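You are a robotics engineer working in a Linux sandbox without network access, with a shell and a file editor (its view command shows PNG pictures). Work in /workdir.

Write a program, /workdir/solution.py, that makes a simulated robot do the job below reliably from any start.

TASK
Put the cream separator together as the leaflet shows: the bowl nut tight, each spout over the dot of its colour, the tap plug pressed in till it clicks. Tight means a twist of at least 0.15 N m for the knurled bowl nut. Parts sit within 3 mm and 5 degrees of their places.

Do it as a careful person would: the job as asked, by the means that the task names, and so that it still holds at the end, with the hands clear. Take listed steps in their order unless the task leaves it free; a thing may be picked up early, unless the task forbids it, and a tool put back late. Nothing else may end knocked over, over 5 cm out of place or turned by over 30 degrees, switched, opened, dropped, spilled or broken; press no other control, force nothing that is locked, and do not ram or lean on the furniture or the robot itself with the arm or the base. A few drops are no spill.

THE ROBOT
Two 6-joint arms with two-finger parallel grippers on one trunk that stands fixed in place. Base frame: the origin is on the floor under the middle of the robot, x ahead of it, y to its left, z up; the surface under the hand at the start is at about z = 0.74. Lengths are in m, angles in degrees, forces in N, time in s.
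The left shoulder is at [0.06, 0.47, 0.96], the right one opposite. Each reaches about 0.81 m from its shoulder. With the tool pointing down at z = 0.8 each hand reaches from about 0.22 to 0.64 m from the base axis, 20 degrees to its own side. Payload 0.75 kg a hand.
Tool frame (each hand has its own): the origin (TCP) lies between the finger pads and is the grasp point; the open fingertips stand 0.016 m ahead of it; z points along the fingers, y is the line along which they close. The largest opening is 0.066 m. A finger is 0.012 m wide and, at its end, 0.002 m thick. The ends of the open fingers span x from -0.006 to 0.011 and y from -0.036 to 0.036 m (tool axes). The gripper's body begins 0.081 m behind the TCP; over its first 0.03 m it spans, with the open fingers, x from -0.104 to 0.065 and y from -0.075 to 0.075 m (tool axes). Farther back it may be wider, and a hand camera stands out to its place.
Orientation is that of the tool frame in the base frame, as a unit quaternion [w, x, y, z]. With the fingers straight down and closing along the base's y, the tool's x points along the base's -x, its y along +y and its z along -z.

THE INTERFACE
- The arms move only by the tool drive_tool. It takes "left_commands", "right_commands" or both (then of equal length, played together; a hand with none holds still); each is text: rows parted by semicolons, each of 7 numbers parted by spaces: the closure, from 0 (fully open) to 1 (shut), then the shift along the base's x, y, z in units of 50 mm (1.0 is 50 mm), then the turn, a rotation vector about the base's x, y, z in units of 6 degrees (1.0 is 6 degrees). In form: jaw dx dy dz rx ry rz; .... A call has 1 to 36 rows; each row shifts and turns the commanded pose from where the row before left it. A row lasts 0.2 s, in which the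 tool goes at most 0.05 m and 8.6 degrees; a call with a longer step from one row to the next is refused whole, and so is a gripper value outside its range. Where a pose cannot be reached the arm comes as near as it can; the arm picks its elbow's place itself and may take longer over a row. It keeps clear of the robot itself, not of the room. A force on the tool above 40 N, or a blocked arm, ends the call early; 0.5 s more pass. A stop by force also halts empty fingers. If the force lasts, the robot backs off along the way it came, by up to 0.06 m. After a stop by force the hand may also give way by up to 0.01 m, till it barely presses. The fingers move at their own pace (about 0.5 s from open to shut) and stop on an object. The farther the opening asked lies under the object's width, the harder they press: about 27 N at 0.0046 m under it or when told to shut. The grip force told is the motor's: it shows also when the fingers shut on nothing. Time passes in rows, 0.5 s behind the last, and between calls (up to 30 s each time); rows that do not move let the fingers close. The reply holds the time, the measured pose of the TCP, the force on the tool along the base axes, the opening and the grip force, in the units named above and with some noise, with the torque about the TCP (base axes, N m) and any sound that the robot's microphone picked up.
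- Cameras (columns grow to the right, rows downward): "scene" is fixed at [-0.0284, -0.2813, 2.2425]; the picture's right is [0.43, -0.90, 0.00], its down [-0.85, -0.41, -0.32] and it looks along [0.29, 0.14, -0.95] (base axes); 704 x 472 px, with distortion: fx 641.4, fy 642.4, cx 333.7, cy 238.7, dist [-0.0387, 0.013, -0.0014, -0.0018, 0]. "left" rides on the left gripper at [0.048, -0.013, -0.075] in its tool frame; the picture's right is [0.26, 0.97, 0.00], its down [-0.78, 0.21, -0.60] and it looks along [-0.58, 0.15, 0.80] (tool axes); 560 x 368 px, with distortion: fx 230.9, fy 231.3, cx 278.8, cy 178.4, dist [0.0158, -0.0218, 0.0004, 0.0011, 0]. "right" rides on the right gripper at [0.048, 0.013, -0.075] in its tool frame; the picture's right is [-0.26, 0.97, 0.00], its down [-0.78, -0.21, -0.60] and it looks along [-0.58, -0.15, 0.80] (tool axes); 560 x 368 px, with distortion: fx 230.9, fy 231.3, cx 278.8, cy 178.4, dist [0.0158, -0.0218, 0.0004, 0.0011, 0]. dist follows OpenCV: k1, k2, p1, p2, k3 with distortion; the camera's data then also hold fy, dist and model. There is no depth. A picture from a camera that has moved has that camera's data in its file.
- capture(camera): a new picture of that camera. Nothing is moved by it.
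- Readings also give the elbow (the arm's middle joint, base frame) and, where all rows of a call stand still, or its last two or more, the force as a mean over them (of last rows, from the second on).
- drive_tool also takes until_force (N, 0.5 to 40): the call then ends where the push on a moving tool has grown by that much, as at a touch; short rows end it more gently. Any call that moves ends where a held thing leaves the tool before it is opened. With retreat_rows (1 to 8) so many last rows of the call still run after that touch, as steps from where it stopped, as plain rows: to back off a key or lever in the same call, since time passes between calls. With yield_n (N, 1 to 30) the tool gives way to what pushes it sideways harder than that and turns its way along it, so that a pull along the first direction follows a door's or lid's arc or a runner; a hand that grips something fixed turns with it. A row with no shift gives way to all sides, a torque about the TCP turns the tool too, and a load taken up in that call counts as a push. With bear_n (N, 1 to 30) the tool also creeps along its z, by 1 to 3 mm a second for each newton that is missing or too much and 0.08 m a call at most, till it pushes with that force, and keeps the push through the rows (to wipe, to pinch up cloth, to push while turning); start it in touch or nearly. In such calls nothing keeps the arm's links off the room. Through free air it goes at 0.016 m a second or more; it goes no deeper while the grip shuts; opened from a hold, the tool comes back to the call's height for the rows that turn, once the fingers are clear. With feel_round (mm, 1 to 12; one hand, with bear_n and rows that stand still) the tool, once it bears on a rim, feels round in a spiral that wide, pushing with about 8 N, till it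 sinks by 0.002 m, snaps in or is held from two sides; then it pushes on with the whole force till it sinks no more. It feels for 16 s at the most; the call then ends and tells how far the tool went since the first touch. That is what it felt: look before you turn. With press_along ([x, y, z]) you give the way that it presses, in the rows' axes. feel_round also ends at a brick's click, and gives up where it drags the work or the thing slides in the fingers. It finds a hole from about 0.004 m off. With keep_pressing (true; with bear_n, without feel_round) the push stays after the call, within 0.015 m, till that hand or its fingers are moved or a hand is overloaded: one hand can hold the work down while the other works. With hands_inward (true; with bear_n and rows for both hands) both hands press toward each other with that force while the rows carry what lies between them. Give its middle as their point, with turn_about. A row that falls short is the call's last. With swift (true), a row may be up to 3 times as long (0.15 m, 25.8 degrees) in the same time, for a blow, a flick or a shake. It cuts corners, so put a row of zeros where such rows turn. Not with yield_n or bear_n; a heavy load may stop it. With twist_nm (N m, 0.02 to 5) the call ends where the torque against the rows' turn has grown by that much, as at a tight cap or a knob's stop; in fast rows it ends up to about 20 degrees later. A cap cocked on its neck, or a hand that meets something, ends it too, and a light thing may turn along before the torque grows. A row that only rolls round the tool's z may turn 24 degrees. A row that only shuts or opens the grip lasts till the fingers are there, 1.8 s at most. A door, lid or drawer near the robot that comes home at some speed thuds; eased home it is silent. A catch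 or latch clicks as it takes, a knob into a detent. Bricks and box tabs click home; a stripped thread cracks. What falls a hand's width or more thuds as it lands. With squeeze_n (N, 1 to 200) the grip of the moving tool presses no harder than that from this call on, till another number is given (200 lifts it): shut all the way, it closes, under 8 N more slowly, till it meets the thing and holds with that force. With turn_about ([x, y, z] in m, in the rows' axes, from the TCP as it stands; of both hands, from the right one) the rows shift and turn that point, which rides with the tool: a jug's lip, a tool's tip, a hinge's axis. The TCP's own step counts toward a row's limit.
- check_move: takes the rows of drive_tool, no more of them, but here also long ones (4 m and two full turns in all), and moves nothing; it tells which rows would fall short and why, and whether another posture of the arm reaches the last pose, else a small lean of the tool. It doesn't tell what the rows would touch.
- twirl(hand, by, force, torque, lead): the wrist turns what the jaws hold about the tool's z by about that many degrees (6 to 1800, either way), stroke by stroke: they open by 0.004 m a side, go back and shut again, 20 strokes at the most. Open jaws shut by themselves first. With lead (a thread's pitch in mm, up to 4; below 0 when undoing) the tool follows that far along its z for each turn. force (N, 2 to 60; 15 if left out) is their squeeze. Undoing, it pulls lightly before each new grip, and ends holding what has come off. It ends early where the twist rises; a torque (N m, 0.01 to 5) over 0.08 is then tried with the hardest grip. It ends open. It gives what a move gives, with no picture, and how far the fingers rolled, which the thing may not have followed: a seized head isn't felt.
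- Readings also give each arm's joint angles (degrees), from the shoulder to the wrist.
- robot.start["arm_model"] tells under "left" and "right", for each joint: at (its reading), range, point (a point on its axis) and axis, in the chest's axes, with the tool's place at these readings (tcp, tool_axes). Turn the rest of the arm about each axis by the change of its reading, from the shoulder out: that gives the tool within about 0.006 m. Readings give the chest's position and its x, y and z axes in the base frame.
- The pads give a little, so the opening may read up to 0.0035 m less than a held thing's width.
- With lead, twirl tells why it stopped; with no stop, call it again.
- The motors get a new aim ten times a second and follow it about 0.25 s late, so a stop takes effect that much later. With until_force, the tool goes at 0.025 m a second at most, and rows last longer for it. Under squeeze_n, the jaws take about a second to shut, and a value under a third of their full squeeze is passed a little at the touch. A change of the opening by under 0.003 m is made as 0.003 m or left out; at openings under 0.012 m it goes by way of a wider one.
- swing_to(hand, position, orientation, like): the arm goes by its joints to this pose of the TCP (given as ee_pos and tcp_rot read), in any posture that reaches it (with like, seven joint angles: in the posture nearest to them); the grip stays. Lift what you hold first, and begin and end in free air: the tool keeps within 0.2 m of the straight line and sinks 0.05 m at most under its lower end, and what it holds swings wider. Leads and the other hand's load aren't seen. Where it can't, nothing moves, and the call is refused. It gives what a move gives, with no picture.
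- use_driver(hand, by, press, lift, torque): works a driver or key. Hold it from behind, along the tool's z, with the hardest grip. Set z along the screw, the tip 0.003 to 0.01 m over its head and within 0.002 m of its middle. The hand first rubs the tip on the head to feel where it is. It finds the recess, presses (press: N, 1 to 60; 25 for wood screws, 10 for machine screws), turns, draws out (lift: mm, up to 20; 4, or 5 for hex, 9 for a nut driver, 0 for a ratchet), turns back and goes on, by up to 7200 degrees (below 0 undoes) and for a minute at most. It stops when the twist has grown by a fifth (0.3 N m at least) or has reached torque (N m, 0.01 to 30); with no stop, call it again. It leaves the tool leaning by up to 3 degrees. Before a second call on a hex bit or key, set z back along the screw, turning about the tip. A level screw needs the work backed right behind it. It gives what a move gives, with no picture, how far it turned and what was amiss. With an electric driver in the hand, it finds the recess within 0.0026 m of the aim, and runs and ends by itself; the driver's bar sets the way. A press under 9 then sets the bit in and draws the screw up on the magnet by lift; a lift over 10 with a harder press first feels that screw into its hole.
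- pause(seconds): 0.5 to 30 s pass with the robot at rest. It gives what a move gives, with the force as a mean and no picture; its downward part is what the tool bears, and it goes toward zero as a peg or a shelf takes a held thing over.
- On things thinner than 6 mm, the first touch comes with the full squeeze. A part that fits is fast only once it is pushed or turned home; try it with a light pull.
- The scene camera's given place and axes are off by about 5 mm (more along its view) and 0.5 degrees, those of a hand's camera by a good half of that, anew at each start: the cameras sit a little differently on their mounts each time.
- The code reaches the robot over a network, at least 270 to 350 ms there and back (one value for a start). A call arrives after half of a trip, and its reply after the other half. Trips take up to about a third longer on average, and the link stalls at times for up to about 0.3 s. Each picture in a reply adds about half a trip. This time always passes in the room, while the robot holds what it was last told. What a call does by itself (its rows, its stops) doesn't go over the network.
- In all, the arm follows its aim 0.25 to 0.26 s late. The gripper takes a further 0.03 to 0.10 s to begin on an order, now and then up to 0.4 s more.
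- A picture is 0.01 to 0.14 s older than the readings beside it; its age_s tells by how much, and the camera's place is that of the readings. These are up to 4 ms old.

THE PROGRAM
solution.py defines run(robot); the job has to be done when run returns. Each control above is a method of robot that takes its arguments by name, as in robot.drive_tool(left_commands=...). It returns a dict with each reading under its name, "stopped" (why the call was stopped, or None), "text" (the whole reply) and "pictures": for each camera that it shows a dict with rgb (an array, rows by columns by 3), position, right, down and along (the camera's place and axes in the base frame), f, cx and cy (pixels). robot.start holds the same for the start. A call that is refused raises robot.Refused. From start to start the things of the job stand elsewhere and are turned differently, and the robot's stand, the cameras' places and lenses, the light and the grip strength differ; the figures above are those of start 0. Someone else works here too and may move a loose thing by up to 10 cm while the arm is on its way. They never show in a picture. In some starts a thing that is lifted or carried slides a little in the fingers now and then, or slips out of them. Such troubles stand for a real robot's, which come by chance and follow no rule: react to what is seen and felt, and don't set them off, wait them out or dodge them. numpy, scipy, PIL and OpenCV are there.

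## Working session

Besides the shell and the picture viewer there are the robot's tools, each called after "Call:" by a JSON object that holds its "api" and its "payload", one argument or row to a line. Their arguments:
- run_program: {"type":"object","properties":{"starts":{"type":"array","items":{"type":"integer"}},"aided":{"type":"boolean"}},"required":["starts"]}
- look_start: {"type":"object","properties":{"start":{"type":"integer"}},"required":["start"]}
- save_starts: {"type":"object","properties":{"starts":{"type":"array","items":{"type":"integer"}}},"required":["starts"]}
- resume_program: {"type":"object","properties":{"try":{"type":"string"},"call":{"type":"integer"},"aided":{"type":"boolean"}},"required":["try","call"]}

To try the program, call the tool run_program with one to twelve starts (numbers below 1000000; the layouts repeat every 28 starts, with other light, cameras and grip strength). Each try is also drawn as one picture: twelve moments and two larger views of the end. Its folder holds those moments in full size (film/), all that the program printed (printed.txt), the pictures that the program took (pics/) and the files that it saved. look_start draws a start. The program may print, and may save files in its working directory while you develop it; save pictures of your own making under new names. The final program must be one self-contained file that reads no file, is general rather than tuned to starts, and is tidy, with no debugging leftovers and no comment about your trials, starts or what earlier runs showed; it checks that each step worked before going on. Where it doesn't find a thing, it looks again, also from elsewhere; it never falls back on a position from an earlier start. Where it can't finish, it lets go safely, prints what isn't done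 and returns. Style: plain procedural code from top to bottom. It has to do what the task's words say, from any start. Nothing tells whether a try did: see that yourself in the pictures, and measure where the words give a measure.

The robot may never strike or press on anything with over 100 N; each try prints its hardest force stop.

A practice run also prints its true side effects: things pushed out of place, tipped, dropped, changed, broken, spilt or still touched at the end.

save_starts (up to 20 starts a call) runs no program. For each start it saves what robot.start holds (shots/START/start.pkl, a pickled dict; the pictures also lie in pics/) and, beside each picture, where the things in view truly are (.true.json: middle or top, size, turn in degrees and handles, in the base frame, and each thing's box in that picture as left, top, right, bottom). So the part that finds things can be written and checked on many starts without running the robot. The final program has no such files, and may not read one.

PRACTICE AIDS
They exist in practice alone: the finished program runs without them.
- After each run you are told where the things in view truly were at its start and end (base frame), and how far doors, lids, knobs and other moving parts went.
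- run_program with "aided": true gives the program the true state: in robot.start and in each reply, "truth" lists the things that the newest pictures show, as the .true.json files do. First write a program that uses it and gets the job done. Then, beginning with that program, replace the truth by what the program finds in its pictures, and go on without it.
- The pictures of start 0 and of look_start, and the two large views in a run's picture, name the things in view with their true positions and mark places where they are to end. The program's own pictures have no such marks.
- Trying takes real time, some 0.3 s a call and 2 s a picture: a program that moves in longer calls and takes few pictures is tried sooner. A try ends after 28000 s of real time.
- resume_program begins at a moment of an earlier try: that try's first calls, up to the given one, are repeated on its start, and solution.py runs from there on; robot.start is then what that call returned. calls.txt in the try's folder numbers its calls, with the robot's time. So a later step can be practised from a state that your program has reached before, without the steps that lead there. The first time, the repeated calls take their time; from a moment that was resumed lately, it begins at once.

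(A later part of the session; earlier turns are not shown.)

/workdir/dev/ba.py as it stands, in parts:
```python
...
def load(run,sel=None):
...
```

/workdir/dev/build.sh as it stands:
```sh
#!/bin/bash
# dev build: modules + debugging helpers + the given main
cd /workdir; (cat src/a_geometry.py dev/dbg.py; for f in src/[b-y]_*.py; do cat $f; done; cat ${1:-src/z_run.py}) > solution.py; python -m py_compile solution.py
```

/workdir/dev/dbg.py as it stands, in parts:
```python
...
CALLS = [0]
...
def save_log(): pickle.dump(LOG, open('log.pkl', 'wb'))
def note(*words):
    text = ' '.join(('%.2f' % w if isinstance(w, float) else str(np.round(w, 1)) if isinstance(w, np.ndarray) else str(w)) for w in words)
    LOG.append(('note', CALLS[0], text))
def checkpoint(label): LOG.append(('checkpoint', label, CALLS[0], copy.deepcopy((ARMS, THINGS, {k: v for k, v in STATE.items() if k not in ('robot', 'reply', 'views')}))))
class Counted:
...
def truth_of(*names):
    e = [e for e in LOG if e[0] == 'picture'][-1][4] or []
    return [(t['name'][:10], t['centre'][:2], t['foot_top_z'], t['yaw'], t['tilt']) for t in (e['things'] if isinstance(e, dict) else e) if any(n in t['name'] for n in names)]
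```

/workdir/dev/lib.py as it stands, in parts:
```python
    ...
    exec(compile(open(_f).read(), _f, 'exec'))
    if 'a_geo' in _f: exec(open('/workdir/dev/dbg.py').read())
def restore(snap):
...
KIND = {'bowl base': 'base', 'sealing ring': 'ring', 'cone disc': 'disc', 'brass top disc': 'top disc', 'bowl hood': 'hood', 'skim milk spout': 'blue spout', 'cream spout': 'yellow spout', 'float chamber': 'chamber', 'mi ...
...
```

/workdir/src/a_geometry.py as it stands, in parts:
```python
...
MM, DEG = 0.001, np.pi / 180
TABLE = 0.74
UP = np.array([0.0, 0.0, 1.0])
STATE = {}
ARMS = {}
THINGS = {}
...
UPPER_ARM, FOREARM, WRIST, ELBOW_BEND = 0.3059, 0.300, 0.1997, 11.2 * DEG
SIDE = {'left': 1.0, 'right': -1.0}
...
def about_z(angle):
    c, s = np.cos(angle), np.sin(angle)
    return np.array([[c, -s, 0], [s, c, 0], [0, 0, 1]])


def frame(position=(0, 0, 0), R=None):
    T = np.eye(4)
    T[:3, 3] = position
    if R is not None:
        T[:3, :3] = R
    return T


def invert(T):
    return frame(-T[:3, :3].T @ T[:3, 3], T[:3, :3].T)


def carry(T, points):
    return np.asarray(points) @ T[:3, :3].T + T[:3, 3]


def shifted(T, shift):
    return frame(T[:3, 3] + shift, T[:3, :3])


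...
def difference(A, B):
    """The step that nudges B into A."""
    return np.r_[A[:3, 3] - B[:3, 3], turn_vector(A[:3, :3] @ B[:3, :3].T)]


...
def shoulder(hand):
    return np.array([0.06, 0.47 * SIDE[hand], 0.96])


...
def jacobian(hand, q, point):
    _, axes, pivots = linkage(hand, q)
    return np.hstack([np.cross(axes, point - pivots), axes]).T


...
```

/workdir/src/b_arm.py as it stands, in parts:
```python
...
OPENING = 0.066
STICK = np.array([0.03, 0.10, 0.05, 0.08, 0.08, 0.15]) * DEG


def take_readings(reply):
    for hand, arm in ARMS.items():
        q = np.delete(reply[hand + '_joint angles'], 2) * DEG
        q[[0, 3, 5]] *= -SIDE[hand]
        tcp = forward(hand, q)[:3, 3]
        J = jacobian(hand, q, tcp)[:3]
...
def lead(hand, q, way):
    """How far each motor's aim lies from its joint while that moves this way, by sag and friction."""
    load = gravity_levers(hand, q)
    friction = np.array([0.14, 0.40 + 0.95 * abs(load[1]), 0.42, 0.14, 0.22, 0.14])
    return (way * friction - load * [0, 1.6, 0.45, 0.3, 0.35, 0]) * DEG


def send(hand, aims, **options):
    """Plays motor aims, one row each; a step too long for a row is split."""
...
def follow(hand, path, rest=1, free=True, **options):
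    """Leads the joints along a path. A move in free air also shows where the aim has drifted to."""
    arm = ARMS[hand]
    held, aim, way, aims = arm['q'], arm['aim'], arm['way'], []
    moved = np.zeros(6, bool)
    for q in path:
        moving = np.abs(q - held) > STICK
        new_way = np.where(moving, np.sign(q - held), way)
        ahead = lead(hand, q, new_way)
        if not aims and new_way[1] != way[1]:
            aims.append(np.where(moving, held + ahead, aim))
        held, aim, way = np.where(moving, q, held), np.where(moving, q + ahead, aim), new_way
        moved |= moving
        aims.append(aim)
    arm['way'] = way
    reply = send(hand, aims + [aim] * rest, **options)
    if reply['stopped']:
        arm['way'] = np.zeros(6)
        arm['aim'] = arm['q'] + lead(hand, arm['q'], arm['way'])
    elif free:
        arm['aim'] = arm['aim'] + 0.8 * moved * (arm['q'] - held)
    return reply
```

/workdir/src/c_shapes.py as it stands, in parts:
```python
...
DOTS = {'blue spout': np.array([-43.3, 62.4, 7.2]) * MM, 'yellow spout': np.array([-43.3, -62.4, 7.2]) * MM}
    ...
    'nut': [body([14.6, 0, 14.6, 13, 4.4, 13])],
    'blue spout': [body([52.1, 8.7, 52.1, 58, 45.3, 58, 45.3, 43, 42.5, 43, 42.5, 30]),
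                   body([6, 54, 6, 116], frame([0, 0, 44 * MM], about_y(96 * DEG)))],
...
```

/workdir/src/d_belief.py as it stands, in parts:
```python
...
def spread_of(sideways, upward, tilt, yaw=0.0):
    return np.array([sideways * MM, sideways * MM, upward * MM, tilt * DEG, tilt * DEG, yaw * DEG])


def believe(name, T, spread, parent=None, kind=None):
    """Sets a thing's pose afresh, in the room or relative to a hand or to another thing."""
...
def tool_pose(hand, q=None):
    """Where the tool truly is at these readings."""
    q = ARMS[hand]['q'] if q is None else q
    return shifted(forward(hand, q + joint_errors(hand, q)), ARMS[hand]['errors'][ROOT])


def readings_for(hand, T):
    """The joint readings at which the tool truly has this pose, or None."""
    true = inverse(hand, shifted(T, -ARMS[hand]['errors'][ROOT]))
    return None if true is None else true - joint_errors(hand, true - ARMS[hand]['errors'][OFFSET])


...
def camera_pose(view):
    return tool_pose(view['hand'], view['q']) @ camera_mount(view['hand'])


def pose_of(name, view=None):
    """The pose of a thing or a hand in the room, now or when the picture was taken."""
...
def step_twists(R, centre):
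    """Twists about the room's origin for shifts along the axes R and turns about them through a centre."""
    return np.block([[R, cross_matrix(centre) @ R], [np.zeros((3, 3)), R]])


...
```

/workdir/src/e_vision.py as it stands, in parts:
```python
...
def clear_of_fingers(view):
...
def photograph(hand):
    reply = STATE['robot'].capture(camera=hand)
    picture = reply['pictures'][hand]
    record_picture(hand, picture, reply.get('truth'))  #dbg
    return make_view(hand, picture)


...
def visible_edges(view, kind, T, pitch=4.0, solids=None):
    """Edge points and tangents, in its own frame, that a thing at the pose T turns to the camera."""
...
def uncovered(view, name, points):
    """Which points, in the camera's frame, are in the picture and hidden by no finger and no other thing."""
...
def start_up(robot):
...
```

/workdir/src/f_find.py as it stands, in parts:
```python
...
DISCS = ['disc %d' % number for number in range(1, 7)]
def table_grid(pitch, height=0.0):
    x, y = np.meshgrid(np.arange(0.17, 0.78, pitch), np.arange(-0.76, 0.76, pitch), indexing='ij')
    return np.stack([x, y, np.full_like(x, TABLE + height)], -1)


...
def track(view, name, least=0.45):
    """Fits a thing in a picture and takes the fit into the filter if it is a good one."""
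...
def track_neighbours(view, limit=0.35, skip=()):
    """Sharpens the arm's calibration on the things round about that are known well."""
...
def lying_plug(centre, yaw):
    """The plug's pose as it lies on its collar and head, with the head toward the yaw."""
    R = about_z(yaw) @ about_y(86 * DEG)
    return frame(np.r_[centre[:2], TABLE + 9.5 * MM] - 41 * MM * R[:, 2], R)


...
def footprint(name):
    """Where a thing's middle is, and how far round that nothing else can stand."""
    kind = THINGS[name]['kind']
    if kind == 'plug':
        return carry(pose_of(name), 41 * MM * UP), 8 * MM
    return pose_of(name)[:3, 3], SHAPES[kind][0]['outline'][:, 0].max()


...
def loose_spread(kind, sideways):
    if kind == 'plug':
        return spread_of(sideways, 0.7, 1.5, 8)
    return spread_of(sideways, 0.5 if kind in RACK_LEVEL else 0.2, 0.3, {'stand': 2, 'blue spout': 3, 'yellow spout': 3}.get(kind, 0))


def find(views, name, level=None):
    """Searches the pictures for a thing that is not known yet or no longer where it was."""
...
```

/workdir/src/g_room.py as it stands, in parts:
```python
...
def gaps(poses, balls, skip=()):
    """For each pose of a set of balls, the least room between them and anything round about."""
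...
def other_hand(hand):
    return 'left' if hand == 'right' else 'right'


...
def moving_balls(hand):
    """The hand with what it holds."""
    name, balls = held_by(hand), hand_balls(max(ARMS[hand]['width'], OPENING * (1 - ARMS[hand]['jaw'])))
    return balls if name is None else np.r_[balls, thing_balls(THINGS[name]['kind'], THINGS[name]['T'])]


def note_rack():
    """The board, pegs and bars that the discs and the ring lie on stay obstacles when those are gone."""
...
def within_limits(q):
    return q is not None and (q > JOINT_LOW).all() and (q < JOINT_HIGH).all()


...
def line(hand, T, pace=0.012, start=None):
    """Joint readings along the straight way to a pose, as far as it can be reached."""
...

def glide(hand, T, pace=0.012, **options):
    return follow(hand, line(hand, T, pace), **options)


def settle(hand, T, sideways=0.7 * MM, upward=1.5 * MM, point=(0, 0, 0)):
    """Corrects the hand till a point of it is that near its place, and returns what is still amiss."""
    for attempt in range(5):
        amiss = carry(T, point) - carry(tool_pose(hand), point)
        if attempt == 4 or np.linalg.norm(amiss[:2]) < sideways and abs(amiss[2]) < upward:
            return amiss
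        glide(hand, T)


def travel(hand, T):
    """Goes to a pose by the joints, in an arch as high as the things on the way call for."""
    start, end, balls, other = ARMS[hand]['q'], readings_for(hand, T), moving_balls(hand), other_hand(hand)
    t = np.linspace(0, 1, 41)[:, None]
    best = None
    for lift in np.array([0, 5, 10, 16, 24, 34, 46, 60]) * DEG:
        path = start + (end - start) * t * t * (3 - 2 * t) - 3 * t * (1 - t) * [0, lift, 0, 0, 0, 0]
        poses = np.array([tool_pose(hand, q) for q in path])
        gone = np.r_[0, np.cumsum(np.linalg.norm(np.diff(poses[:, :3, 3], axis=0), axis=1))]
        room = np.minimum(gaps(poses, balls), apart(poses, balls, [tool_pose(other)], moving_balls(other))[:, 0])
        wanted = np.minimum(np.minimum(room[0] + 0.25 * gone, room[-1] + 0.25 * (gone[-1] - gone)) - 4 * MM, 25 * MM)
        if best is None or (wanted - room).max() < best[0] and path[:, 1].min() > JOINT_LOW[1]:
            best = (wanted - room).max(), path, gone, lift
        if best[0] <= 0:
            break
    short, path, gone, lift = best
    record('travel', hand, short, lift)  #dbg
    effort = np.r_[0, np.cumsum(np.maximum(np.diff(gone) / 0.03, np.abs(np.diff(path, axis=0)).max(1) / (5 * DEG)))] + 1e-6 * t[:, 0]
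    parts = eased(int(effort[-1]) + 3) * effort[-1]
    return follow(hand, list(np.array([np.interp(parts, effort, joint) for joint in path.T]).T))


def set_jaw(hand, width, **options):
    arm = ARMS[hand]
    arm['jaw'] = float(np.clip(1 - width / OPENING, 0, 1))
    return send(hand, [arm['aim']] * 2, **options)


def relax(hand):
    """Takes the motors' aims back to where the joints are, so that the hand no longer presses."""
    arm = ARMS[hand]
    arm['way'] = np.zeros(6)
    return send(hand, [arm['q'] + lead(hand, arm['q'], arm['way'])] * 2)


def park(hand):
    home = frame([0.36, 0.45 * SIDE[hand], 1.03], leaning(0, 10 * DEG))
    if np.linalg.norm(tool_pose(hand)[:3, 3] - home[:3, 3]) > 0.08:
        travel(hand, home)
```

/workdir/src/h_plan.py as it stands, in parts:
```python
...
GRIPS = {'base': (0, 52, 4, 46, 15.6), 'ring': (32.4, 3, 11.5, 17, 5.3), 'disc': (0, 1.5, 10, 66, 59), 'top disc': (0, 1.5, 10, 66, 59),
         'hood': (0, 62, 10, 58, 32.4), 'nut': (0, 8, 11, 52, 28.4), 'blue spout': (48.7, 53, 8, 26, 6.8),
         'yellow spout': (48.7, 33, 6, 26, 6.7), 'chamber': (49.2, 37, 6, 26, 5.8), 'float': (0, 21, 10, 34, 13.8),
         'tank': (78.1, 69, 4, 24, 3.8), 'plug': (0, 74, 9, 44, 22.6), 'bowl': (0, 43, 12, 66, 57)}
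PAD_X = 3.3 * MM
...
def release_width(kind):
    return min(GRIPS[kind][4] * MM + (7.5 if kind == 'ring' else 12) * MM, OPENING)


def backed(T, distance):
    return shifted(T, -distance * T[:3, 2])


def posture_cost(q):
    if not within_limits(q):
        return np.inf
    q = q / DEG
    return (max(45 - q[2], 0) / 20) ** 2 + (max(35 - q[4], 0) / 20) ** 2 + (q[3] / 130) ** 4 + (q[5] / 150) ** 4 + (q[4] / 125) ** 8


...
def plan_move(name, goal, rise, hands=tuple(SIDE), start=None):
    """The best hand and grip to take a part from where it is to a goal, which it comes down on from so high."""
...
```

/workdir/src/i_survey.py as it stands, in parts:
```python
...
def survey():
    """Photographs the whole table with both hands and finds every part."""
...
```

```bash
cd /workdir
python - <<'EOF'
import re
p='/workdir/src/b_arm.py'; s=open(p).read()
s=s.replace("""STICK = np.array([0.03, 0.10, 0.05, 0.08, 0.08, 0.15]) * DEG
""","""STICK = np.array([0.03, 0.10, 0.05, 0.08, 0.08, 0.15]) * DEG
STIFFNESS = np.array([100, 400, 430, 12, 57, 11.5])


def demand(condition, trouble):
    if not condition:
        raise RuntimeError(trouble)
""")
s=s.replace("""    moved = np.zeros(6, bool)
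""","""    moved, trust = np.zeros(6, bool), min(0.3 + np.abs(path[-1] - held).max() / (40 * DEG), 0.7)
""")
s=s.replace("0.8 * moved *","trust * moved *")
open(p,'w').write(s)
p='/workdir/src/g_room.py'; s=open(p).read()
a=s.index('def glide'); b=s.index('def travel')
s=s[:a]+'''def glide(hand, T, pace=0.012, **options):
    path = line(hand, T, pace)
    demand(path, 'the arm cannot reach there')
    reply = follow(hand, path, **options)
    demand(not reply['stopped'], reply['stopped'])


def settle(hand, T, point, sideways, upward):
    """Corrects the hand till a point of it is that near its place, and returns what is still amiss."""
    for attempt in range(7):
        amiss = carry(T, point) - carry(tool_pose(hand), point)
        level = abs(amiss[2]) < upward * (1 + attempt / 6)
        if attempt == 6 or level and np.linalg.norm(amiss[:2]) < sideways * (1 + attempt / 6):
            return amiss
        glide(hand, shifted(T, -amiss[2] * UP) if level else T)


'''+s[b:]
s=s.replace("""    t = np.linspace(0, 1, 41)[:, None]
""","""    demand(end is not None, 'the arm cannot reach there')
    t = np.linspace(0, 1, 41)[:, None]
""")
s=s.replace("""    return follow(hand, list(np.array([np.interp(parts, effort, joint) for joint in path.T]).T))
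""","""    reply = follow(hand, list(np.array([np.interp(parts, effort, joint) for joint in path.T]).T))
    demand(not reply['stopped'], reply['stopped'])
""")
s=s.replace('''def park(hand):''','''def press(hand, point, force):
    """Pushes down on a point with so many newtons, and with none sideways."""
    arm = ARMS[hand]
    q, torques = arm['q'], jacobian(hand, arm['q'], point)[:3].T @ (-force * UP)
    bent, way = q + torques / STIFFNESS, np.sign(torques) * (np.abs(torques) > 0.03 * force)
    arm['way'] = np.zeros(6)
    halfway = (arm['aim'] + bent + lead(hand, q, way)) / 2
    return send(hand, [halfway] + [bent + lead(hand, q, way)] * 3 + [bent + lead(hand, q, arm['way'])])


def park(hand):''')
open(p,'w').write(s)
p='/workdir/src/h_plan.py'; s=open(p).read()
s=s.replace("'blue spout': (48.7, 53, 8, 26, 6.8)","'blue spout': (48.7, 55, 11, 26, 6.8)")
s=s.replace("""    q = q / DEG
    return (max(45 - q[2], 0) / 20) ** 2 +""","""    stretch = (0.29 / np.sin((q[2] - ELBOW_BEND) / 2)) ** 2
    q = q / DEG
    return stretch +""")
open(p,'w').write(s)
p='/workdir/src/c_shapes.py'; s=open(p).read()
s=s.replace("45.3, 58, 45.3, 43, 42.5, 43, 42.5, 30]","45.3, 58, 45.3, 40, 42, 40, 42, 47, 38.5, 47, 38.5, 38]")
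open(p,'w').write(s)
EOF
cat > src/j_skills.py <<'EOF'
# ---------------------------------------------------------------- taking and setting down

# What a part goes onto, and how high over the table its foot is, in mm: when it is home, when it clears
# the machine, when it begins to fit and when it is let go.
SEATS = {'base': ('stand', 88, 126, 112, 85), 'ring': ('base', 92.8, 187, 99, 97.8),
         **{name: ('base', 98 + 4 * index, 187, 140, 110 + 4 * index) for index, name in enumerate(DISCS)},
         'top disc': ('base', 122, 187, 140, 132), 'hood': ('base', 97.8, 187, 128, 95), 'nut': ('hood', 173, 189, 175, 171),
         'blue spout': ('stand', 87.7, 190, 97, 85), 'yellow spout': ('blue spout', 137.2, 190, 146, 134),
         'chamber': ('yellow spout', 171, 194, 180, 168), 'float': ('chamber', 182, 230, 186, 183),
         'tank': ('chamber', 212, 234, 218, 209), 'plug': ('tank', 224, 305, 238, 228)}


def seat_of(name, height=None):
    """A part's pose when it is home, or straight above that."""
    stand = pose_of('stand')
    place = np.r_[pose_of(SEATS[name][0])[:2, 3], stand[2, 3] + (SEATS[name][1] if height is None else height) * MM]
    return frame(place, stand[:3, :3] @ about_z(np.arctan2(DOTS[name][1], DOTS[name][0]) if name in DOTS else 0))


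def tower():
    """The stand and the parts last put on it."""
    parts = [name for name in SEATS if THINGS[name]['parent'] == 'stand' and not THINGS[name]['lost']]
    return ['stand'] + [name for name in parts if name == 'base' or name in parts[-3:]]


def best_look(hand, T, names):
    """The pose near T from which the camera sees the most of these things."""
    ahead = np.cross(T[:3, 1], UP)
    ahead *= np.sign(ahead @ T[:3, 2] + 1e-9) / np.linalg.norm(ahead)
    shifts = [a * ahead + b * np.cross(UP, ahead) + c * UP for a in (-0.08, -0.04, 0, 0.04) for b in (-0.05, 0, 0.05) for c in (0, 0.03)]
    poses = [shifted(T, shift) for shift in shifts]
    room = gaps(poses, moving_balls(hand))
    view = dict(ARMS[hand]['lens'], width=ARMS[hand]['width'])
    view['clear'] = clear_of_fingers(view)
    best = -np.inf, T
    for pose, shift, gap in zip(poses, shifts, room):
        view['q'] = readings_for(hand, pose)
        if within_limits(view['q']) and (gap > 6 * MM or not shift.any()):
            count = 1
            for name in names:
                seen = invert(camera_pose(view)) @ pose_of(name)
                count += uncovered(view, name, carry(seen, visible_edges(view, THINGS[name]['kind'], seen, 8.0)[0])).sum()
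            best = max(best, (np.log(count) - np.linalg.norm(shift) / 0.15, pose), key=lambda pair: pair[0])
    return best[1]


def loosen(name, spread, pivot=None):
    """Allows for a thing having shifted by so much, and turned about a point, since it was last seen."""
    thing = THINGS[name]
    steps = np.eye(6) if pivot is None else step_twists(np.eye(3), pivot - thing['T'][:3, 3])
    STATE['P'][np.ix_(thing['slot'], thing['slot'])] += steps * np.square(spread) @ steps.T


def adopt(name, parent):
    believe(name, invert(pose_of(parent)) @ pose_of(name), np.zeros(6), parent)


def pad_of(name):
    return np.array([PAD_X, 0, GRIPS[THINGS[name]['kind']][2] * MM])


def holds(hand, name):
    held = GRIPS[THINGS[name]['kind']][4] * MM
    return 0.4 * held < ARMS[hand]['width'] < held + 3 * MM


def take(name, plan):
    """Looks at a part from near by, grips it and lifts it."""
    hand, thing, pad = plan['hand'], THINGS[name], pad_of(name)
    ARMS[hand]['jaw'] = 1 - GRIPS[thing['kind']][3] * MM / OPENING
    travel(hand, backed(pose_of(name) @ plan['pick'], 0.055))
    view = photograph(hand)
    track_neighbours(view, skip=[name])
    loosen(name, loose_spread(thing['kind'], 2))
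    before = pose_of(name)  #dbg
    fit = track(view, name)
    note('take look', name, fit and fit['quality'], difference(pose_of(name), before) / np.repeat([MM, DEG], 3))  #dbg
    thing['lost'] = not fit
    demand(fit, 'it is no longer where it was')
    T = pose_of(name) @ plan['pick']
    glide(hand, backed(T, 0.022))
    settle(hand, backed(T, 0.022), pad, 2 * MM, 4 * MM)
    glide(hand, T, 0.008)
    amiss = settle(hand, T, pad, 1.3 * MM, 1.3 * MM)  #dbg
    set_jaw(hand, 0)
    note('closed', amiss / MM, 'after', (carry(T, pad) - carry(tool_pose(hand), pad)) / MM, 'width', ARMS[hand]['width'] / MM, ARMS[hand]['squeeze'])  #dbg
    demand(holds(hand, name), 'the grip missed it')
    adopt(name, hand)
    thing['T'][1, 3] -= carry(thing['T'], carry(plan['pick'], pad))[1]
    loosen(name, np.r_[np.full(3, 1 * MM), np.full(3, 1.5 * DEG)], pad)
    glide(hand, shifted(tool_pose(hand), 0.05 * UP), 0.01)


def tool_for(name, goal, plan):
    """The tool's pose that brings the held part to a goal."""
    in_hand = THINGS[name]['T']
    M = plan['place'][:3, :3] @ in_hand[:3, :3]
    yaw = 0 if name in DOTS else np.arctan2(M[1, 0] - M[0, 1], M[0, 0] + M[1, 1])
    return goal @ frame(R=about_z(yaw)) @ invert(in_hand)


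def sight(hand, name):
    """Measures the held part and the machine in one picture."""
    view = photograph(hand)
    before = THINGS[name]['T'], invert(tool_pose(hand)) @ pose_of('stand')  #dbg
    loosen(name, np.r_[np.full(3, 0.7 * MM), np.full(3, 1 * DEG)], pad_of(name))
    fit = track(view, name, 0.4)
    fits = [track(view, other) for other in tower()]
    note('sight', name, fit and fit['quality'], 'moved', difference(THINGS[name]['T'], before[0]) / np.repeat([MM, DEG], 3), 'tower', [f and round(float(f['quality']), 2) for f in fits], difference(invert(tool_pose(hand)) @ pose_of('stand'), before[1])[:3] / MM, 'w', ARMS[hand]['width'] / MM)  #dbg
    demand(holds(hand, name), 'it has slipped out')
    return fit


def misfit(name):
    """How far a part is from home: sideways and upward in mm, tilted and turned in degrees."""
    T = invert(seat_of(name)) @ pose_of(name)
    turned = np.arctan2(T[1, 0], T[0, 0]) if name in DOTS else 0
    return np.array([np.hypot(*T[:2, 3]) / MM, T[2, 3] / MM, np.arccos(min(T[2, 2], 1)) / DEG, turned / DEG])


def let_go(hand, name, parent):
    relax(hand)
    adopt(name, parent)
    set_jaw(hand, release_width(THINGS[name]['kind']))
    glide(hand, backed(tool_pose(hand), 0.05), 0.01)


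def put(name, plan):
    """Brings the held part over the machine, lowers it into its place and lets go."""
    hand, (_, home, clear, entry, release) = plan['hand'], SEATS[name]
    over = lambda height: tool_for(name, seat_of(name, height), plan)
    off = lambda: difference(pose_of(name), seat_of(name))[:3] / MM  #dbg
    travel(hand, best_look(hand, over(clear), tower()))
    sight(hand, name)
    travel(hand, over(clear))
    sight(hand, name)
    if clear - entry > 25:
        glide(hand, over(entry + 8))
        sight(hand, name)
    glide(hand, over(entry + 4), 0.008)
    settle(hand, over(entry + 4), THINGS[name]['T'][:3, 3], 0.9 * MM, 3 * MM)
    note('at entry', off())  #dbg
    for height in np.linspace(entry + 4, release, int((entry + 4 - release) / 10) + 2)[1:]:
        glide(hand, over(height), 0.004, free=False)
        note('down to', height - home, off(), STATE['reply'][hand + '_contact_force'])  #dbg
    sight(hand, name)
    note('held home', misfit(name))  #dbg


def inspect(hand, name):
    travel(hand, best_look(hand, tool_pose(hand), [name]))
    view = photograph(hand)
    loosen(name, spread_of(1.5, 3, 2, 2 if name in DOTS else 0))
    fits = [track(view, other) for other in tower()]
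    note('placed', name, [f and round(float(f['quality']), 2) for f in fits], misfit(name))  #dbg


def plan_fitting(name, start=None):
    _, _, clear, _, release = SEATS[name]
    return plan_move(name, seat_of(name, release), (clear - release) * MM, start=start)


def free_spots(name):
    """Empty places on the table, first those that both hands reach best."""
    spots = table_grid(0.03)[2:-4, 8:-8].reshape(-1, 3)
    radius = 0.06 if name == 'plug' else footprint(name)[1] + 0.02
    angles = np.arange(16) * np.pi / 8
    probes = np.concatenate([np.c_[r * np.cos(angles), r * np.sin(angles), np.full(16, z), np.zeros(16)]
                             for r in (0.1 * radius, 0.55 * radius, radius) for z in (0.006, 0.03, 0.06)])
    spots = spots[gaps([frame(spot) for spot in spots], probes, [name]) > 5.5 * MM]
    return sorted(spots, key=lambda spot: max(np.linalg.norm(spot - shoulder(hand)) for hand in SIDE))


def relay(name):
    """Moves a part that no hand can bring home from where it is to a better place on the table."""
    best = np.inf, None, None
    for spot in free_spots(name)[:12:3]:
        for yaw in np.arange(4) * np.pi / 2 if name == 'plug' or name in DOTS else [0]:
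            goal = lying_plug(spot, yaw) if name == 'plug' else frame(spot, about_z(yaw))
            onward = plan_fitting(name, goal)
            plan = onward and onward['cost'] < best[0] and plan_move(name, goal, 0.05)
            if plan and plan['cost'] + onward['cost'] < best[0]:
                best = plan['cost'] + onward['cost'], plan, goal
        if best[0] < 8:
            break
    _, plan, goal = best
    demand(plan, 'no hand can reach it')
    note('relay', name, plan['hand'], plan['tilt'], best[0], goal[:3, 3] / MM)  #dbg
    hand = plan['hand']
    park(other_hand(hand))
    take(name, plan)
    travel(hand, tool_for(name, shifted(goal, 0.04 * UP), plan))
    sight(hand, name)
    glide(hand, tool_for(name, shifted(goal, 8 * MM * UP), plan))
    glide(hand, tool_for(name, shifted(goal, -1 * MM * UP), plan), 0.004, free=False)
    let_go(hand, name, None)
    believe(name, goal, loose_spread(name, 3))
EOF
cat > dev/x6.py <<'EOF'


def run(robot):
    robot = Counted(robot)
    try:
        start_up(robot)
        survey()
        checkpoint('survey')
        for name in ['blue spout', 'yellow spout', 'chamber', 'float', 'tank', 'plug']:
            for attempt in range(2):
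                try:
                    demand(not THINGS[name]['lost'], 'lost')
                    plan = plan_fitting(name)
                    if plan is None:
                        relay(name); plan = plan_fitting(name)
                    note('plan', name, plan and (plan['hand'], int(plan['tilt']), float(round(plan['cost'], 1))))
                    demand(plan, 'no plan')
                    hand = plan['hand']
                    park(other_hand(hand))
                    take(name, plan)
                    checkpoint('held ' + name)
                    put(name, plan)
                    if name == 'plug':
                        checkpoint('plug in')
                        for force in (5, 10, 15, 20, 25, 30):
                            r = press(hand, carry(pose_of(name), 0.07 * UP), force)
                            note('press', force, misfit(name), r[hand + '_contact_force'], r['stopped'], [w for w in r['text'].split('\n') if 'click' in w or 'sound' in w or 'heard' in w])
                            sight(hand, name)
                    let_go(hand, name, 'stand')
                    inspect(hand, name)
                    note(truth_of('spout', 'chamber', 'float', 'tank', 'plug'))
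                    checkpoint(name)
                    break
                except RuntimeError as e:
                    note('TROUBLE', name, str(e)); print(name, e)
                    photograph('left'); photograph('right')
                    if attempt or not THINGS[name]['lost']: return
                    hand = plan['hand'] if 'plan' in dir() and plan else 'right'
                    travel(hand, shifted(tool_pose(hand), 0.1 * UP))
                    note('refind', find([photograph(hand)], name))
    finally:
        save_log()
EOF
python - <<'EOF'
p='/workdir/dev/dbg.py'; s=open(p).read()
s=s.replace("LOG.append(('note', CALLS[0], text))","LOG.append(('note', CALLS[0], text, time.time(), STATE.get('reply', {}).get('time')))")
open(p,'w').write(s)
p='/workdir/src/j_skills.py'; s=open(p).read()
s=s.replace("    amiss = settle(hand, T, pad, 1.3 * MM, 1.3 * MM)  #dbg\n","    settle(hand, T, pad, 1.3 * MM, 1.3 * MM)\n    amiss = carry(T, pad) - carry(tool_pose(hand), pad)  #dbg\n")
open(p,'w').write(s)
EOF
cat > dev/t8.py <<'EOF'
# planner over all layouts, from the true places
exec(open('/workdir/dev/lib.py').read())
SP=[(40,-10),(40,-10),(45,-5),(40,-10),(40,-10),(45,-15),(40,-5),(36,-5),(45,-15),(40,-5),(40,-10),(40,-10),(40,-10),(40,-5),(40,0),(35,-10),(45,-5),(45,-15),(40,10),(40,-5),(45,0),(40,-5),(40,-10),(50,-10),(35,-15),(35,-10),(45,-5),(40,-15)]
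def truth_things(s):
    T={}; discs=[]
    for f in glob.glob(f'/workdir/shots/{s}/pics/*.true.json'):
        for t in json.load(open(f))['things']:
            k=KIND[t['name']]
            if k=='disc':
                if all(np.hypot(*(np.array(t['centre'])-d['centre'])[:2])>0.01 for d in discs): discs.append(t)
            else: T.setdefault(k,t)
    for i,d in enumerate(discs): T['disc %d'%(i+1)]=d
    return T
def setup(s):
    d=pickle.load(open(f'/workdir/shots/{s}/start.pkl','rb')); start_up(types.SimpleNamespace(start=d))
    believe('stand',frame([SP[s][0]/100+.004,SP[s][1]/100,TABLE]),spread_of(1,1,1))
    T=truth_things(s)
    for n,t in T.items():
        k='disc' if n in DISCS else n; p=np.array([*t['centre'][:2],t['foot_top_z'][0]]); R=about_z(t['yaw']*DEG)
        if 'spout' in n: p-=R@[0.032,0,0]
        believe(n,lying_plug(p,t['yaw']*DEG) if n=='plug' else frame(p,R),spread_of(1,1,1),kind=k)
    for n in SEATS:
        if n not in THINGS: believe(n,frame(),spread_of(1,1,1),kind='disc' if n in DISCS else n); THINGS[n]['lost']=True
    note_rack()
if __name__=='__main__':
    for s in map(int,sys.argv[1:]):
        setup(s); out=f'{s:2d} {SP[s]}'; t0=time.time()
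        for n in SEATS:
            if not THINGS[n]['lost']:
                p=plan_fitting(n)
                out+=f" {n[:2]}:"+('NONE' if p is None else f"{p['hand'][0]}{p['tilt']}/{p['cost']:.1f}")
            G=seat_of(n); believe(n,invert(pose_of('stand'))@G,spread_of(1,1,1),parent='stand')
        print(out,f'{time.time()-t0:.0f}s',flush=True)
EOF
dev/build.sh dev/x6.py; (python dev/t8.py 0 1 2 3 5 7 & python dev/t8.py 14 18 20 23 24 27; wait)
```

```text
 0 (40, -10) ba:l40/1.1 ri:NONE di:l35/2.9 di:r30/1.6 di:r20/1.3 di:l35/2.5 di:l35/2.4 di:r30/1.8 to:r20/1.5 ho:l40/1.5 nu:l35/2.9 bl:r20/1.7 ye:r20/1.2 ch:r20/0.6 fl:l35/4.2 ta:r25/0.5 14s
14 (40, 0) ba:l30/0.6 ri:NONE di:l20/2.2 di:l20/1.8 di:l20/1.6 di:l20/1.9 di:l20/1.8 di:l20/1.6 to:l20/1.6 ho:l30/0.8 nu:l20/2.7 bl:r40/2.1 ye:r25/1.2 ch:r30/0.7 fl:l20/1.1 ta:r30/0.6 15s
 1 (40, -10) ba:l40/1.1 ri:NONE di:l35/2.8 di:r30/1.5 di:r20/1.3 di:l35/2.6 di:l35/2.4 di:r30/1.8 to:r20/1.5 ho:l40/1.5 nu:l35/2.9 bl:r20/1.7 ye:r20/1.2 ch:r25/0.6 fl:l35/3.4 ta:r25/0.4 14s
18 (40, 10) ba:l20/0.4 ri:NONE di:l15/1.9 di:l15/1.7 di:l15/1.5 di:l15/1.5 di:l15/1.5 di:l15/1.4 to:l15/1.4 ho:l25/0.6 nu:l35/2.6 bl:l40/1.9 ye:r40/1.9 ch:r35/1.3 fl:l15/0.8 ta:r40/1.3 14s
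 2 (45, -5) ba:l35/1.0 ri:NONE di:l30/2.6 di:r35/2.0 di:r30/1.5 di:l35/2.4 di:l30/2.3 di:l30/2.1 to:r35/1.9 ho:l40/1.3 nu:l35/2.7 bl:r20/2.1 ye:r25/1.3 ch:r35/1.1 fl:l35/3.3 ta:r30/0.6 11s
20 (45, 0) ri:NONE di:l25/2.2 di:l25/2.0 di:l25/1.8 di:l25/1.9 di:l25/1.9 di:l25/1.8 to:l25/1.8 ho:l30/1.0 nu:l30/2.4 bl:r45/2.1 ye:r30/1.2 ch:r30/0.8 fl:l25/1.5 ta:r35/0.8 11s
23 (50, -10) ba:l50/2.1 ri:NONE di:l50/3.7 di:r35/2.1 di:r30/1.5 di:l50/3.3 di:l45/4.4 di:l45/5.8 to:r30/1.8 ho:l55/2.8 nu:l50/3.8 bl:r20/2.0 ye:r25/1.0 ch:r35/0.7 fl:NONE ta:r30/0.6 8s
 3 (40, -10) ba:l40/1.1 ri:NONE di:l35/2.8 di:r30/1.7 di:r20/1.3 di:l35/2.5 di:l40/2.4 di:r35/2.2 to:r25/1.5 ho:l40/1.4 nu:l35/3.2 bl:r20/1.8 ye:r20/1.2 ch:r25/0.5 fl:l35/3.3 ta:r25/0.4 13s
24 (35, -15) ba:r30/0.8 ri:NONE di:l40/3.1 di:r25/1.5 di:r20/1.4 di:l40/2.8 di:l40/2.6 di:r25/1.5 to:r20/1.3 ho:r35/1.2 nu:l40/3.3 bl:r15/1.8 ye:r20/1.0 ch:r20/0.4 fl:l40/5.3 ta:r20/0.4 14s
 5 (45, -15) ba:l50/2.7 ri:NONE di:r45/3.7 di:r30/1.5 di:r20/1.3 di:l50/3.8 di:l50/4.3 di:r35/2.0 to:r25/1.5 ho:r45/1.7 nu:l55/4.3 bl:r20/1.9 ye:r20/0.9 ch:r25/0.5 fl:NONE ta:r20/0.5 11s
27 (40, -15) ba:r30/0.7 ri:NONE di:l45/4.0 di:r30/1.7 di:r25/1.5 di:l45/3.2 di:r35/2.4 di:r25/1.4 to:r20/1.3 ho:l50/2.2 nu:l45/3.7 bl:r20/1.5 ye:r20/1.2 ch:r20/0.4 fl:NONE ta:r25/0.4 13s
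 7 (36, -5) ba:l30/0.6 ri:NONE di:l25/2.4 di:l25/2.1 di:l25/2.0 di:l20/2.0 di:l20/1.9 di:l20/1.8 to:l25/1.8 ho:l30/0.9 nu:l25/2.5 bl:r15/2.0 ye:r20/1.3 ch:r20/0.5 fl:l25/1.4 ta:r25/0.5 16s
```

Call:
{"api": "run_program", "payload": {
  "starts": [0,2,7,18,23,27],
  "aided": true
}}

```text
start 0: the program ran to its end; ended at 366 s after 173 calls; force stops 0; side effects: sep cream is still touched; picture: runs/016_start0/film.png
truly, at the start (base frame, m): bowl base middle [0.517, 0.075, 0.783], turned -105.0 degrees; sealing ring middle [0.278, 0.307, 0.76], turned -91.0 degrees; cone disc middle [0.276, 0.217, 0.772], turned -91.0 degrees; cone disc middle [0.273, 0.127, 0.772], turned -91.0 degrees; cone disc middle [0.271, 0.037, 0.772], turned -91.0 degrees; cone disc middle [0.368, 0.305, 0.772], turned -91.0 degrees; cone disc middle [0.366, 0.215, 0.772], turned -91.0 degrees; cone disc middle [0.363, 0.125, 0.772], turned -91.0 degrees; brass top disc middle [0.361, 0.035, 0.777], turned -91.0 degrees; bowl hood middle [0.523, 0.25, 0.773], turned -43.0 degrees; skim milk spout middle [0.311, -0.238, 0.769], turned 91.0 degrees; cream spout middle [0.275, -0.442, 0.761], turned -58.0 degrees; float chamber middle [0.469, -0.316, 0.763], turned -115.0 degrees; milk float middle [0.295, 0.411, 0.753], turned 21.0 degrees; milk tank middle [0.479, -0.492, 0.78], turned -174.0 degrees; knurled bowl nut middle [0.579, 0.353, 0.746], turned 136.0 degrees
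truly, at the end (base frame, m): bowl base middle [0.517, 0.075, 0.783], turned -105.0 degrees; sealing ring middle [0.278, 0.307, 0.76], turned -91.0 degrees; cone disc middle [0.275, 0.217, 0.772], turned -91.0 degrees; cone disc middle [0.273, 0.127, 0.772], turned -91.0 degrees; cone disc middle [0.272, 0.037, 0.772], turned -91.0 degrees; cone disc middle [0.368, 0.305, 0.772], turned -91.0 degrees; cone disc middle [0.365, 0.215, 0.772], turned -91.0 degrees; cone disc middle [0.363, 0.125, 0.772], turned -91.0 degrees; brass top disc middle [0.361, 0.035, 0.777], turned -91.0 degrees; bowl hood middle [0.544, 0.303, 0.773], turned -46.0 degrees; skim milk spout middle [0.328, -0.054, 0.802], turned -164.0 degrees; cream spout middle [0.251, 0.021, 0.783], turned 157.0 degrees; float chamber middle [0.354, 0.403, 0.763], turned -109.0 degrees; milk float middle [0.659, 0.006, 0.753], turned 45.0 degrees; milk tank middle [0.716, 0.043, 0.802], turned -140.0 degrees; knurled bowl nut middle [0.579, 0.353, 0.746], turned 136.0 degrees

start 2: the program ran to its end; ended at 348 s after 171 calls; force stops 0; side effects: none; picture: runs/016_start2/film.png
truly, at the start (base frame, m): bowl base middle [0.6, 0.119, 0.783], turned -73.0 degrees; sealing ring middle [0.286, 0.348, 0.76], turned -83.0 degrees; cone disc middle [0.298, 0.259, 0.772], turned -83.0 degrees; cone disc middle [0.309, 0.17, 0.772], turned -83.0 degrees; cone disc middle [0.32, 0.08, 0.772], turned -83.0 degrees; cone disc middle [0.376, 0.359, 0.772], turned -83.0 degrees; cone disc middle [0.387, 0.27, 0.772], turned -83.0 degrees; cone disc middle [0.398, 0.181, 0.772], turned -83.0 degrees; brass top disc middle [0.41, 0.092, 0.777], turned -83.0 degrees; bowl hood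 middle [0.553, 0.427, 0.773], turned -7.0 degrees; skim milk spout middle [0.353, -0.213, 0.769], turned -18.0 degrees; cream spout middle [0.289, -0.394, 0.761], turned -91.0 degrees; float chamber middle [0.692, -0.189, 0.763], turned 146.0 degrees; milk float middle [0.407, 0.471, 0.753], turned -121.0 degrees; milk tank middle [0.557, -0.503, 0.78], turned 143.0 degrees; knurled bowl nut middle [0.582, 0.221, 0.746], turned 167.0 degrees
truly, at the end (base frame, m): bowl base middle [0.6, 0.119, 0.783], turned -73.0 degrees; sealing ring middle [0.286, 0.348, 0.76], turned -83.0 degrees; cone disc middle [0.298, 0.259, 0.772], turned -83.0 degrees; cone disc middle [0.309, 0.17, 0.772], turned -83.0 degrees; cone disc middle [0.32, 0.08, 0.772], turned -83.0 degrees; cone disc middle [0.376, 0.359, 0.772], turned -83.0 degrees; cone disc middle [0.387, 0.27, 0.772], turned -83.0 degrees; cone disc middle [0.398, 0.181, 0.772], turned -83.0 degrees; brass top disc middle [0.41, 0.092, 0.777], turned -83.0 degrees; bowl hood middle [0.553, 0.427, 0.773], turned -7.0 degrees; skim milk spout middle [0.433, -0.027, 0.858], turned 135.0 degrees; cream spout middle [0.442, -0.078, 0.9], turned -117.0 degrees; float chamber middle [0.457, -0.049, 0.936], turned 151.0 degrees; milk float middle [0.455, -0.055, 0.941], turned 121.0 degrees; milk tank middle [0.457, -0.048, 0.991], turned -112.0 degrees; knurled bowl nut middle [0.582, 0.221, 0.746], turned 167.0 degrees

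start 7: the program ran to its end; ended at 303 s after 146 calls; force stops 0; side effects: none; picture: runs/016_start7/film.png
truly, at the start (base frame, m): bowl base middle [0.483, 0.094, 0.783], turned 170.0 degrees; sealing ring middle [0.253, 0.41, 0.76], turned -93.0 degrees; cone disc middle [0.249, 0.32, 0.772], turned -93.0 degrees; cone disc middle [0.244, 0.23, 0.772], turned -93.0 degrees; cone disc middle [0.239, 0.141, 0.772], turned -93.0 degrees; cone disc middle [0.343, 0.406, 0.772], turned -93.0 degrees; cone disc middle [0.338, 0.316, 0.772], turned -93.0 degrees; cone disc middle [0.334, 0.226, 0.772], turned -93.0 degrees; brass top disc middle [0.329, 0.136, 0.777], turned -93.0 degrees; bowl hood middle [0.511, 0.223, 0.773], turned -104.0 degrees; skim milk spout middle [0.281, -0.218, 0.769], turned -15.0 degrees; cream spout middle [0.274, -0.434, 0.761], turned 164.0 degrees; float chamber middle [0.483, -0.252, 0.763], turned -158.0 degrees; milk float middle [0.494, 0.319, 0.753], turned 73.0 degrees; milk tank middle [0.497, -0.469, 0.78], turned -15.0 degrees; knurled bowl nut middle [0.428, 0.361, 0.746], turned -104.0 degrees
truly, at the end (base frame, m): bowl base middle [0.483, 0.094, 0.783], turned 170.0 degrees; sealing ring middle [0.253, 0.41, 0.76], turned -93.0 degrees; cone disc middle [0.249, 0.32, 0.772], turned -93.0 degrees; cone disc middle [0.244, 0.23, 0.772], turned -93.0 degrees; cone disc middle [0.239, 0.141, 0.772], turned -93.0 degrees; cone disc middle [0.343, 0.406, 0.772], turned -93.0 degrees; cone disc middle [0.338, 0.316, 0.772], turned -93.0 degrees; cone disc middle [0.334, 0.226, 0.772], turned -93.0 degrees; brass top disc middle [0.329, 0.136, 0.777], turned -93.0 degrees; bowl hood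 middle [0.511, 0.223, 0.773], turned -104.0 degrees; skim milk spout middle [0.335, -0.025, 0.858], turned 127.0 degrees; cream spout middle [0.338, -0.078, 0.9], turned -122.0 degrees; float chamber middle [0.355, -0.05, 0.936], turned -177.0 degrees; milk tank middle [0.355, -0.049, 0.991], turned 107.0 degrees; knurled bowl nut middle [0.428, 0.361, 0.746], turned -104.0 degrees; tap plug middle [0.561, 0.012, 0.75], turned -114.0 degrees
plug lost
plug lost

start 18: the program ran to its end; ended at 301 s after 136 calls; force stops 0; side effects: none; picture: runs/016_start18/film.png
truly, at the start (base frame, m): bowl base middle [0.492, 0.259, 0.783], turned -98.0 degrees; sealing ring middle [0.305, 0.52, 0.76], turned -90.0 degrees; cone disc middle [0.305, 0.43, 0.772], turned -90.0 degrees; cone disc middle [0.305, 0.34, 0.772], turned -90.0 degrees; cone disc middle [0.305, 0.25, 0.772], turned -90.0 degrees; cone disc middle [0.395, 0.52, 0.772], turned -90.0 degrees; cone disc middle [0.395, 0.43, 0.772], turned -90.0 degrees; cone disc middle [0.395, 0.34, 0.772], turned -90.0 degrees; brass top disc middle [0.395, 0.25, 0.777], turned -90.0 degrees; bowl hood middle [0.489, 0.377, 0.773], turned 3.0 degrees; skim milk spout middle [0.303, -0.097, 0.769], turned -7.0 degrees; cream spout middle [0.326, -0.323, 0.761], turned -92.0 degrees; float chamber middle [0.565, -0.088, 0.763], turned -99.0 degrees; milk float middle [0.438, 0.616, 0.753], turned -168.0 degrees; milk tank middle [0.538, -0.281, 0.78], turned -119.0 degrees; knurled bowl nut middle [0.601, 0.215, 0.746], turned -93.0 degrees
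truly, at the end (base frame, m): bowl base middle [0.492, 0.259, 0.783], turned -98.0 degrees; sealing ring middle [0.305, 0.52, 0.76], turned -90.0 degrees; cone disc middle [0.305, 0.43, 0.772], turned -90.0 degrees; cone disc middle [0.305, 0.34, 0.772], turned -90.0 degrees; cone disc middle [0.305, 0.25, 0.772], turned -90.0 degrees; cone disc middle [0.395, 0.52, 0.772], turned -90.0 degrees; cone disc middle [0.395, 0.43, 0.772], turned -90.0 degrees; cone disc middle [0.395, 0.34, 0.772], turned -90.0 degrees; brass top disc middle [0.395, 0.25, 0.777], turned -90.0 degrees; bowl hood middle [0.489, 0.377, 0.773], turned 3.0 degrees; skim milk spout middle [0.398, 0.132, 0.858], turned 104.0 degrees; cream spout middle [0.386, 0.076, 0.9], turned -128.0 degrees; float chamber middle [0.406, 0.102, 0.936], turned -39.0 degrees; milk tank middle [0.406, 0.101, 0.991], turned -13.0 degrees; knurled bowl nut middle [0.601, 0.215, 0.746], turned -93.0 degrees; tap plug middle [0.285, 0.142, 0.75], turned 33.0 degrees
plug no hand can reach it

start 23: the program ran to its end; ended at 171 s after 80 calls; force stops 0; side effects: none; picture: runs/016_start23/film.png
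truly, at the start (base frame, m): bowl base middle [0.596, 0.058, 0.783], turned 10.0 degrees; sealing ring middle [0.359, 0.338, 0.76], turned -92.0 degrees; cone disc middle [0.355, 0.248, 0.772], turned -92.0 degrees; cone disc middle [0.352, 0.158, 0.772], turned -92.0 degrees; cone disc middle [0.348, 0.068, 0.772], turned -92.0 degrees; cone disc middle [0.449, 0.334, 0.772], turned -92.0 degrees; cone disc middle [0.445, 0.244, 0.772], turned -92.0 degrees; cone disc middle [0.441, 0.154, 0.772], turned -92.0 degrees; brass top disc middle [0.438, 0.064, 0.777], turned -92.0 degrees; bowl hood middle [0.549, 0.18, 0.773], turned -82.0 degrees; skim milk spout middle [0.431, -0.268, 0.769], turned -15.0 degrees; cream spout middle [0.416, -0.448, 0.761], turned -98.0 degrees; float chamber middle [0.679, -0.273, 0.763], turned 60.0 degrees; milk float middle [0.586, 0.405, 0.753], turned 27.0 degrees; milk tank middle [0.624, -0.488, 0.78], turned -28.0 degrees; knurled bowl nut middle [0.574, 0.276, 0.746], turned 41.0 degrees
truly, at the end (base frame, m): bowl base middle [0.596, 0.058, 0.783], turned 10.0 degrees; sealing ring middle [0.359, 0.338, 0.76], turned -92.0 degrees; cone disc middle [0.355, 0.248, 0.772], turned -92.0 degrees; cone disc middle [0.352, 0.158, 0.772], turned -92.0 degrees; cone disc middle [0.348, 0.068, 0.772], turned -92.0 degrees; cone disc middle [0.449, 0.334, 0.772], turned -92.0 degrees; cone disc middle [0.445, 0.244, 0.772], turned -92.0 degrees; cone disc middle [0.441, 0.154, 0.772], turned -92.0 degrees; brass top disc middle [0.438, 0.064, 0.777], turned -92.0 degrees; bowl hood middle [0.549, 0.18, 0.773], turned -82.0 degrees; skim milk spout middle [0.48, -0.085, 0.86], turned 162.0 degrees; cream spout middle [0.49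, -0.131, 0.897], turned -114.0 degrees; float chamber middle [0.6, -0.275, 0.763], turned 60.0 degrees; milk float middle [0.586, 0.405, 0.753], turned 27.0 degrees; milk tank middle [0.624, -0.488, 0.78], turned -28.0 degrees; knurled bowl nut middle [0.574, 0.276, 0.746], turned 41.0 degrees
chamber it is no longer where it was
chamber lost

start 27: the program ran to its end; ended at 253 s after 109 calls; force stops 0; side effects: none; picture: runs/016_start27/film.png
truly, at the start (base frame, m): bowl base middle [0.472, 0.028, 0.783], turned -88.0 degrees; sealing ring middle [0.227, 0.258, 0.76], turned -87.0 degrees; cone disc middle [0.233, 0.168, 0.772], turned -87.0 degrees; cone disc middle [0.238, 0.079, 0.772], turned -87.0 degrees; cone disc middle [0.244, -0.011, 0.772], turned -87.0 degrees; cone disc middle [0.317, 0.264, 0.772], turned -87.0 degrees; cone disc middle [0.323, 0.174, 0.772], turned -87.0 degrees; cone disc middle [0.328, 0.084, 0.772], turned -87.0 degrees; brass top disc middle [0.333, -0.006, 0.777], turned -87.0 degrees; bowl hood middle [0.446, 0.165, 0.773], turned 74.0 degrees; skim milk spout middle [0.362, -0.288, 0.769], turned -167.0 degrees; cream spout middle [0.262, -0.496, 0.761], turned 74.0 degrees; float chamber middle [0.548, -0.336, 0.763], turned -133.0 degrees; milk float middle [0.445, 0.358, 0.753], turned 75.0 degrees; milk tank middle [0.527, -0.538, 0.78], turned -108.0 degrees; knurled bowl nut middle [0.497, 0.259, 0.746], turned -17.0 degrees
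truly, at the end (base frame, m): bowl base middle [0.472, 0.028, 0.783], turned -88.0 degrees; sealing ring middle [0.227, 0.258, 0.76], turned -87.0 degrees; cone disc middle [0.233, 0.168, 0.772], turned -87.0 degrees; cone disc middle [0.238, 0.079, 0.772], turned -87.0 degrees; cone disc middle [0.244, -0.011, 0.772], turned -87.0 degrees; cone disc middle [0.317, 0.264, 0.772], turned -87.0 degrees; cone disc middle [0.323, 0.174, 0.772], turned -87.0 degrees; cone disc middle [0.328, 0.084, 0.772], turned -87.0 degrees; brass top disc middle [0.333, -0.006, 0.777], turned -87.0 degrees; bowl hood middle [0.446, 0.165, 0.773], turned 74.0 degrees; skim milk spout middle [0.384, -0.126, 0.858], turned 132.0 degrees; cream spout middle [0.386, -0.175, 0.9], turned -128.0 degrees; float chamber middle [0.405, -0.149, 0.936], turned -116.0 degrees; milk float middle [0.562, -0.01, 0.753], turned 104.0 degrees; milk tank middle [0.527, -0.538, 0.78], turned -108.0 degrees; knurled bowl nut middle [0.497, 0.259, 0.746], turned -17.0 degrees
float stopped in row 7 (right hand): the arm was blocked; the commanded pose is now the measured one
```

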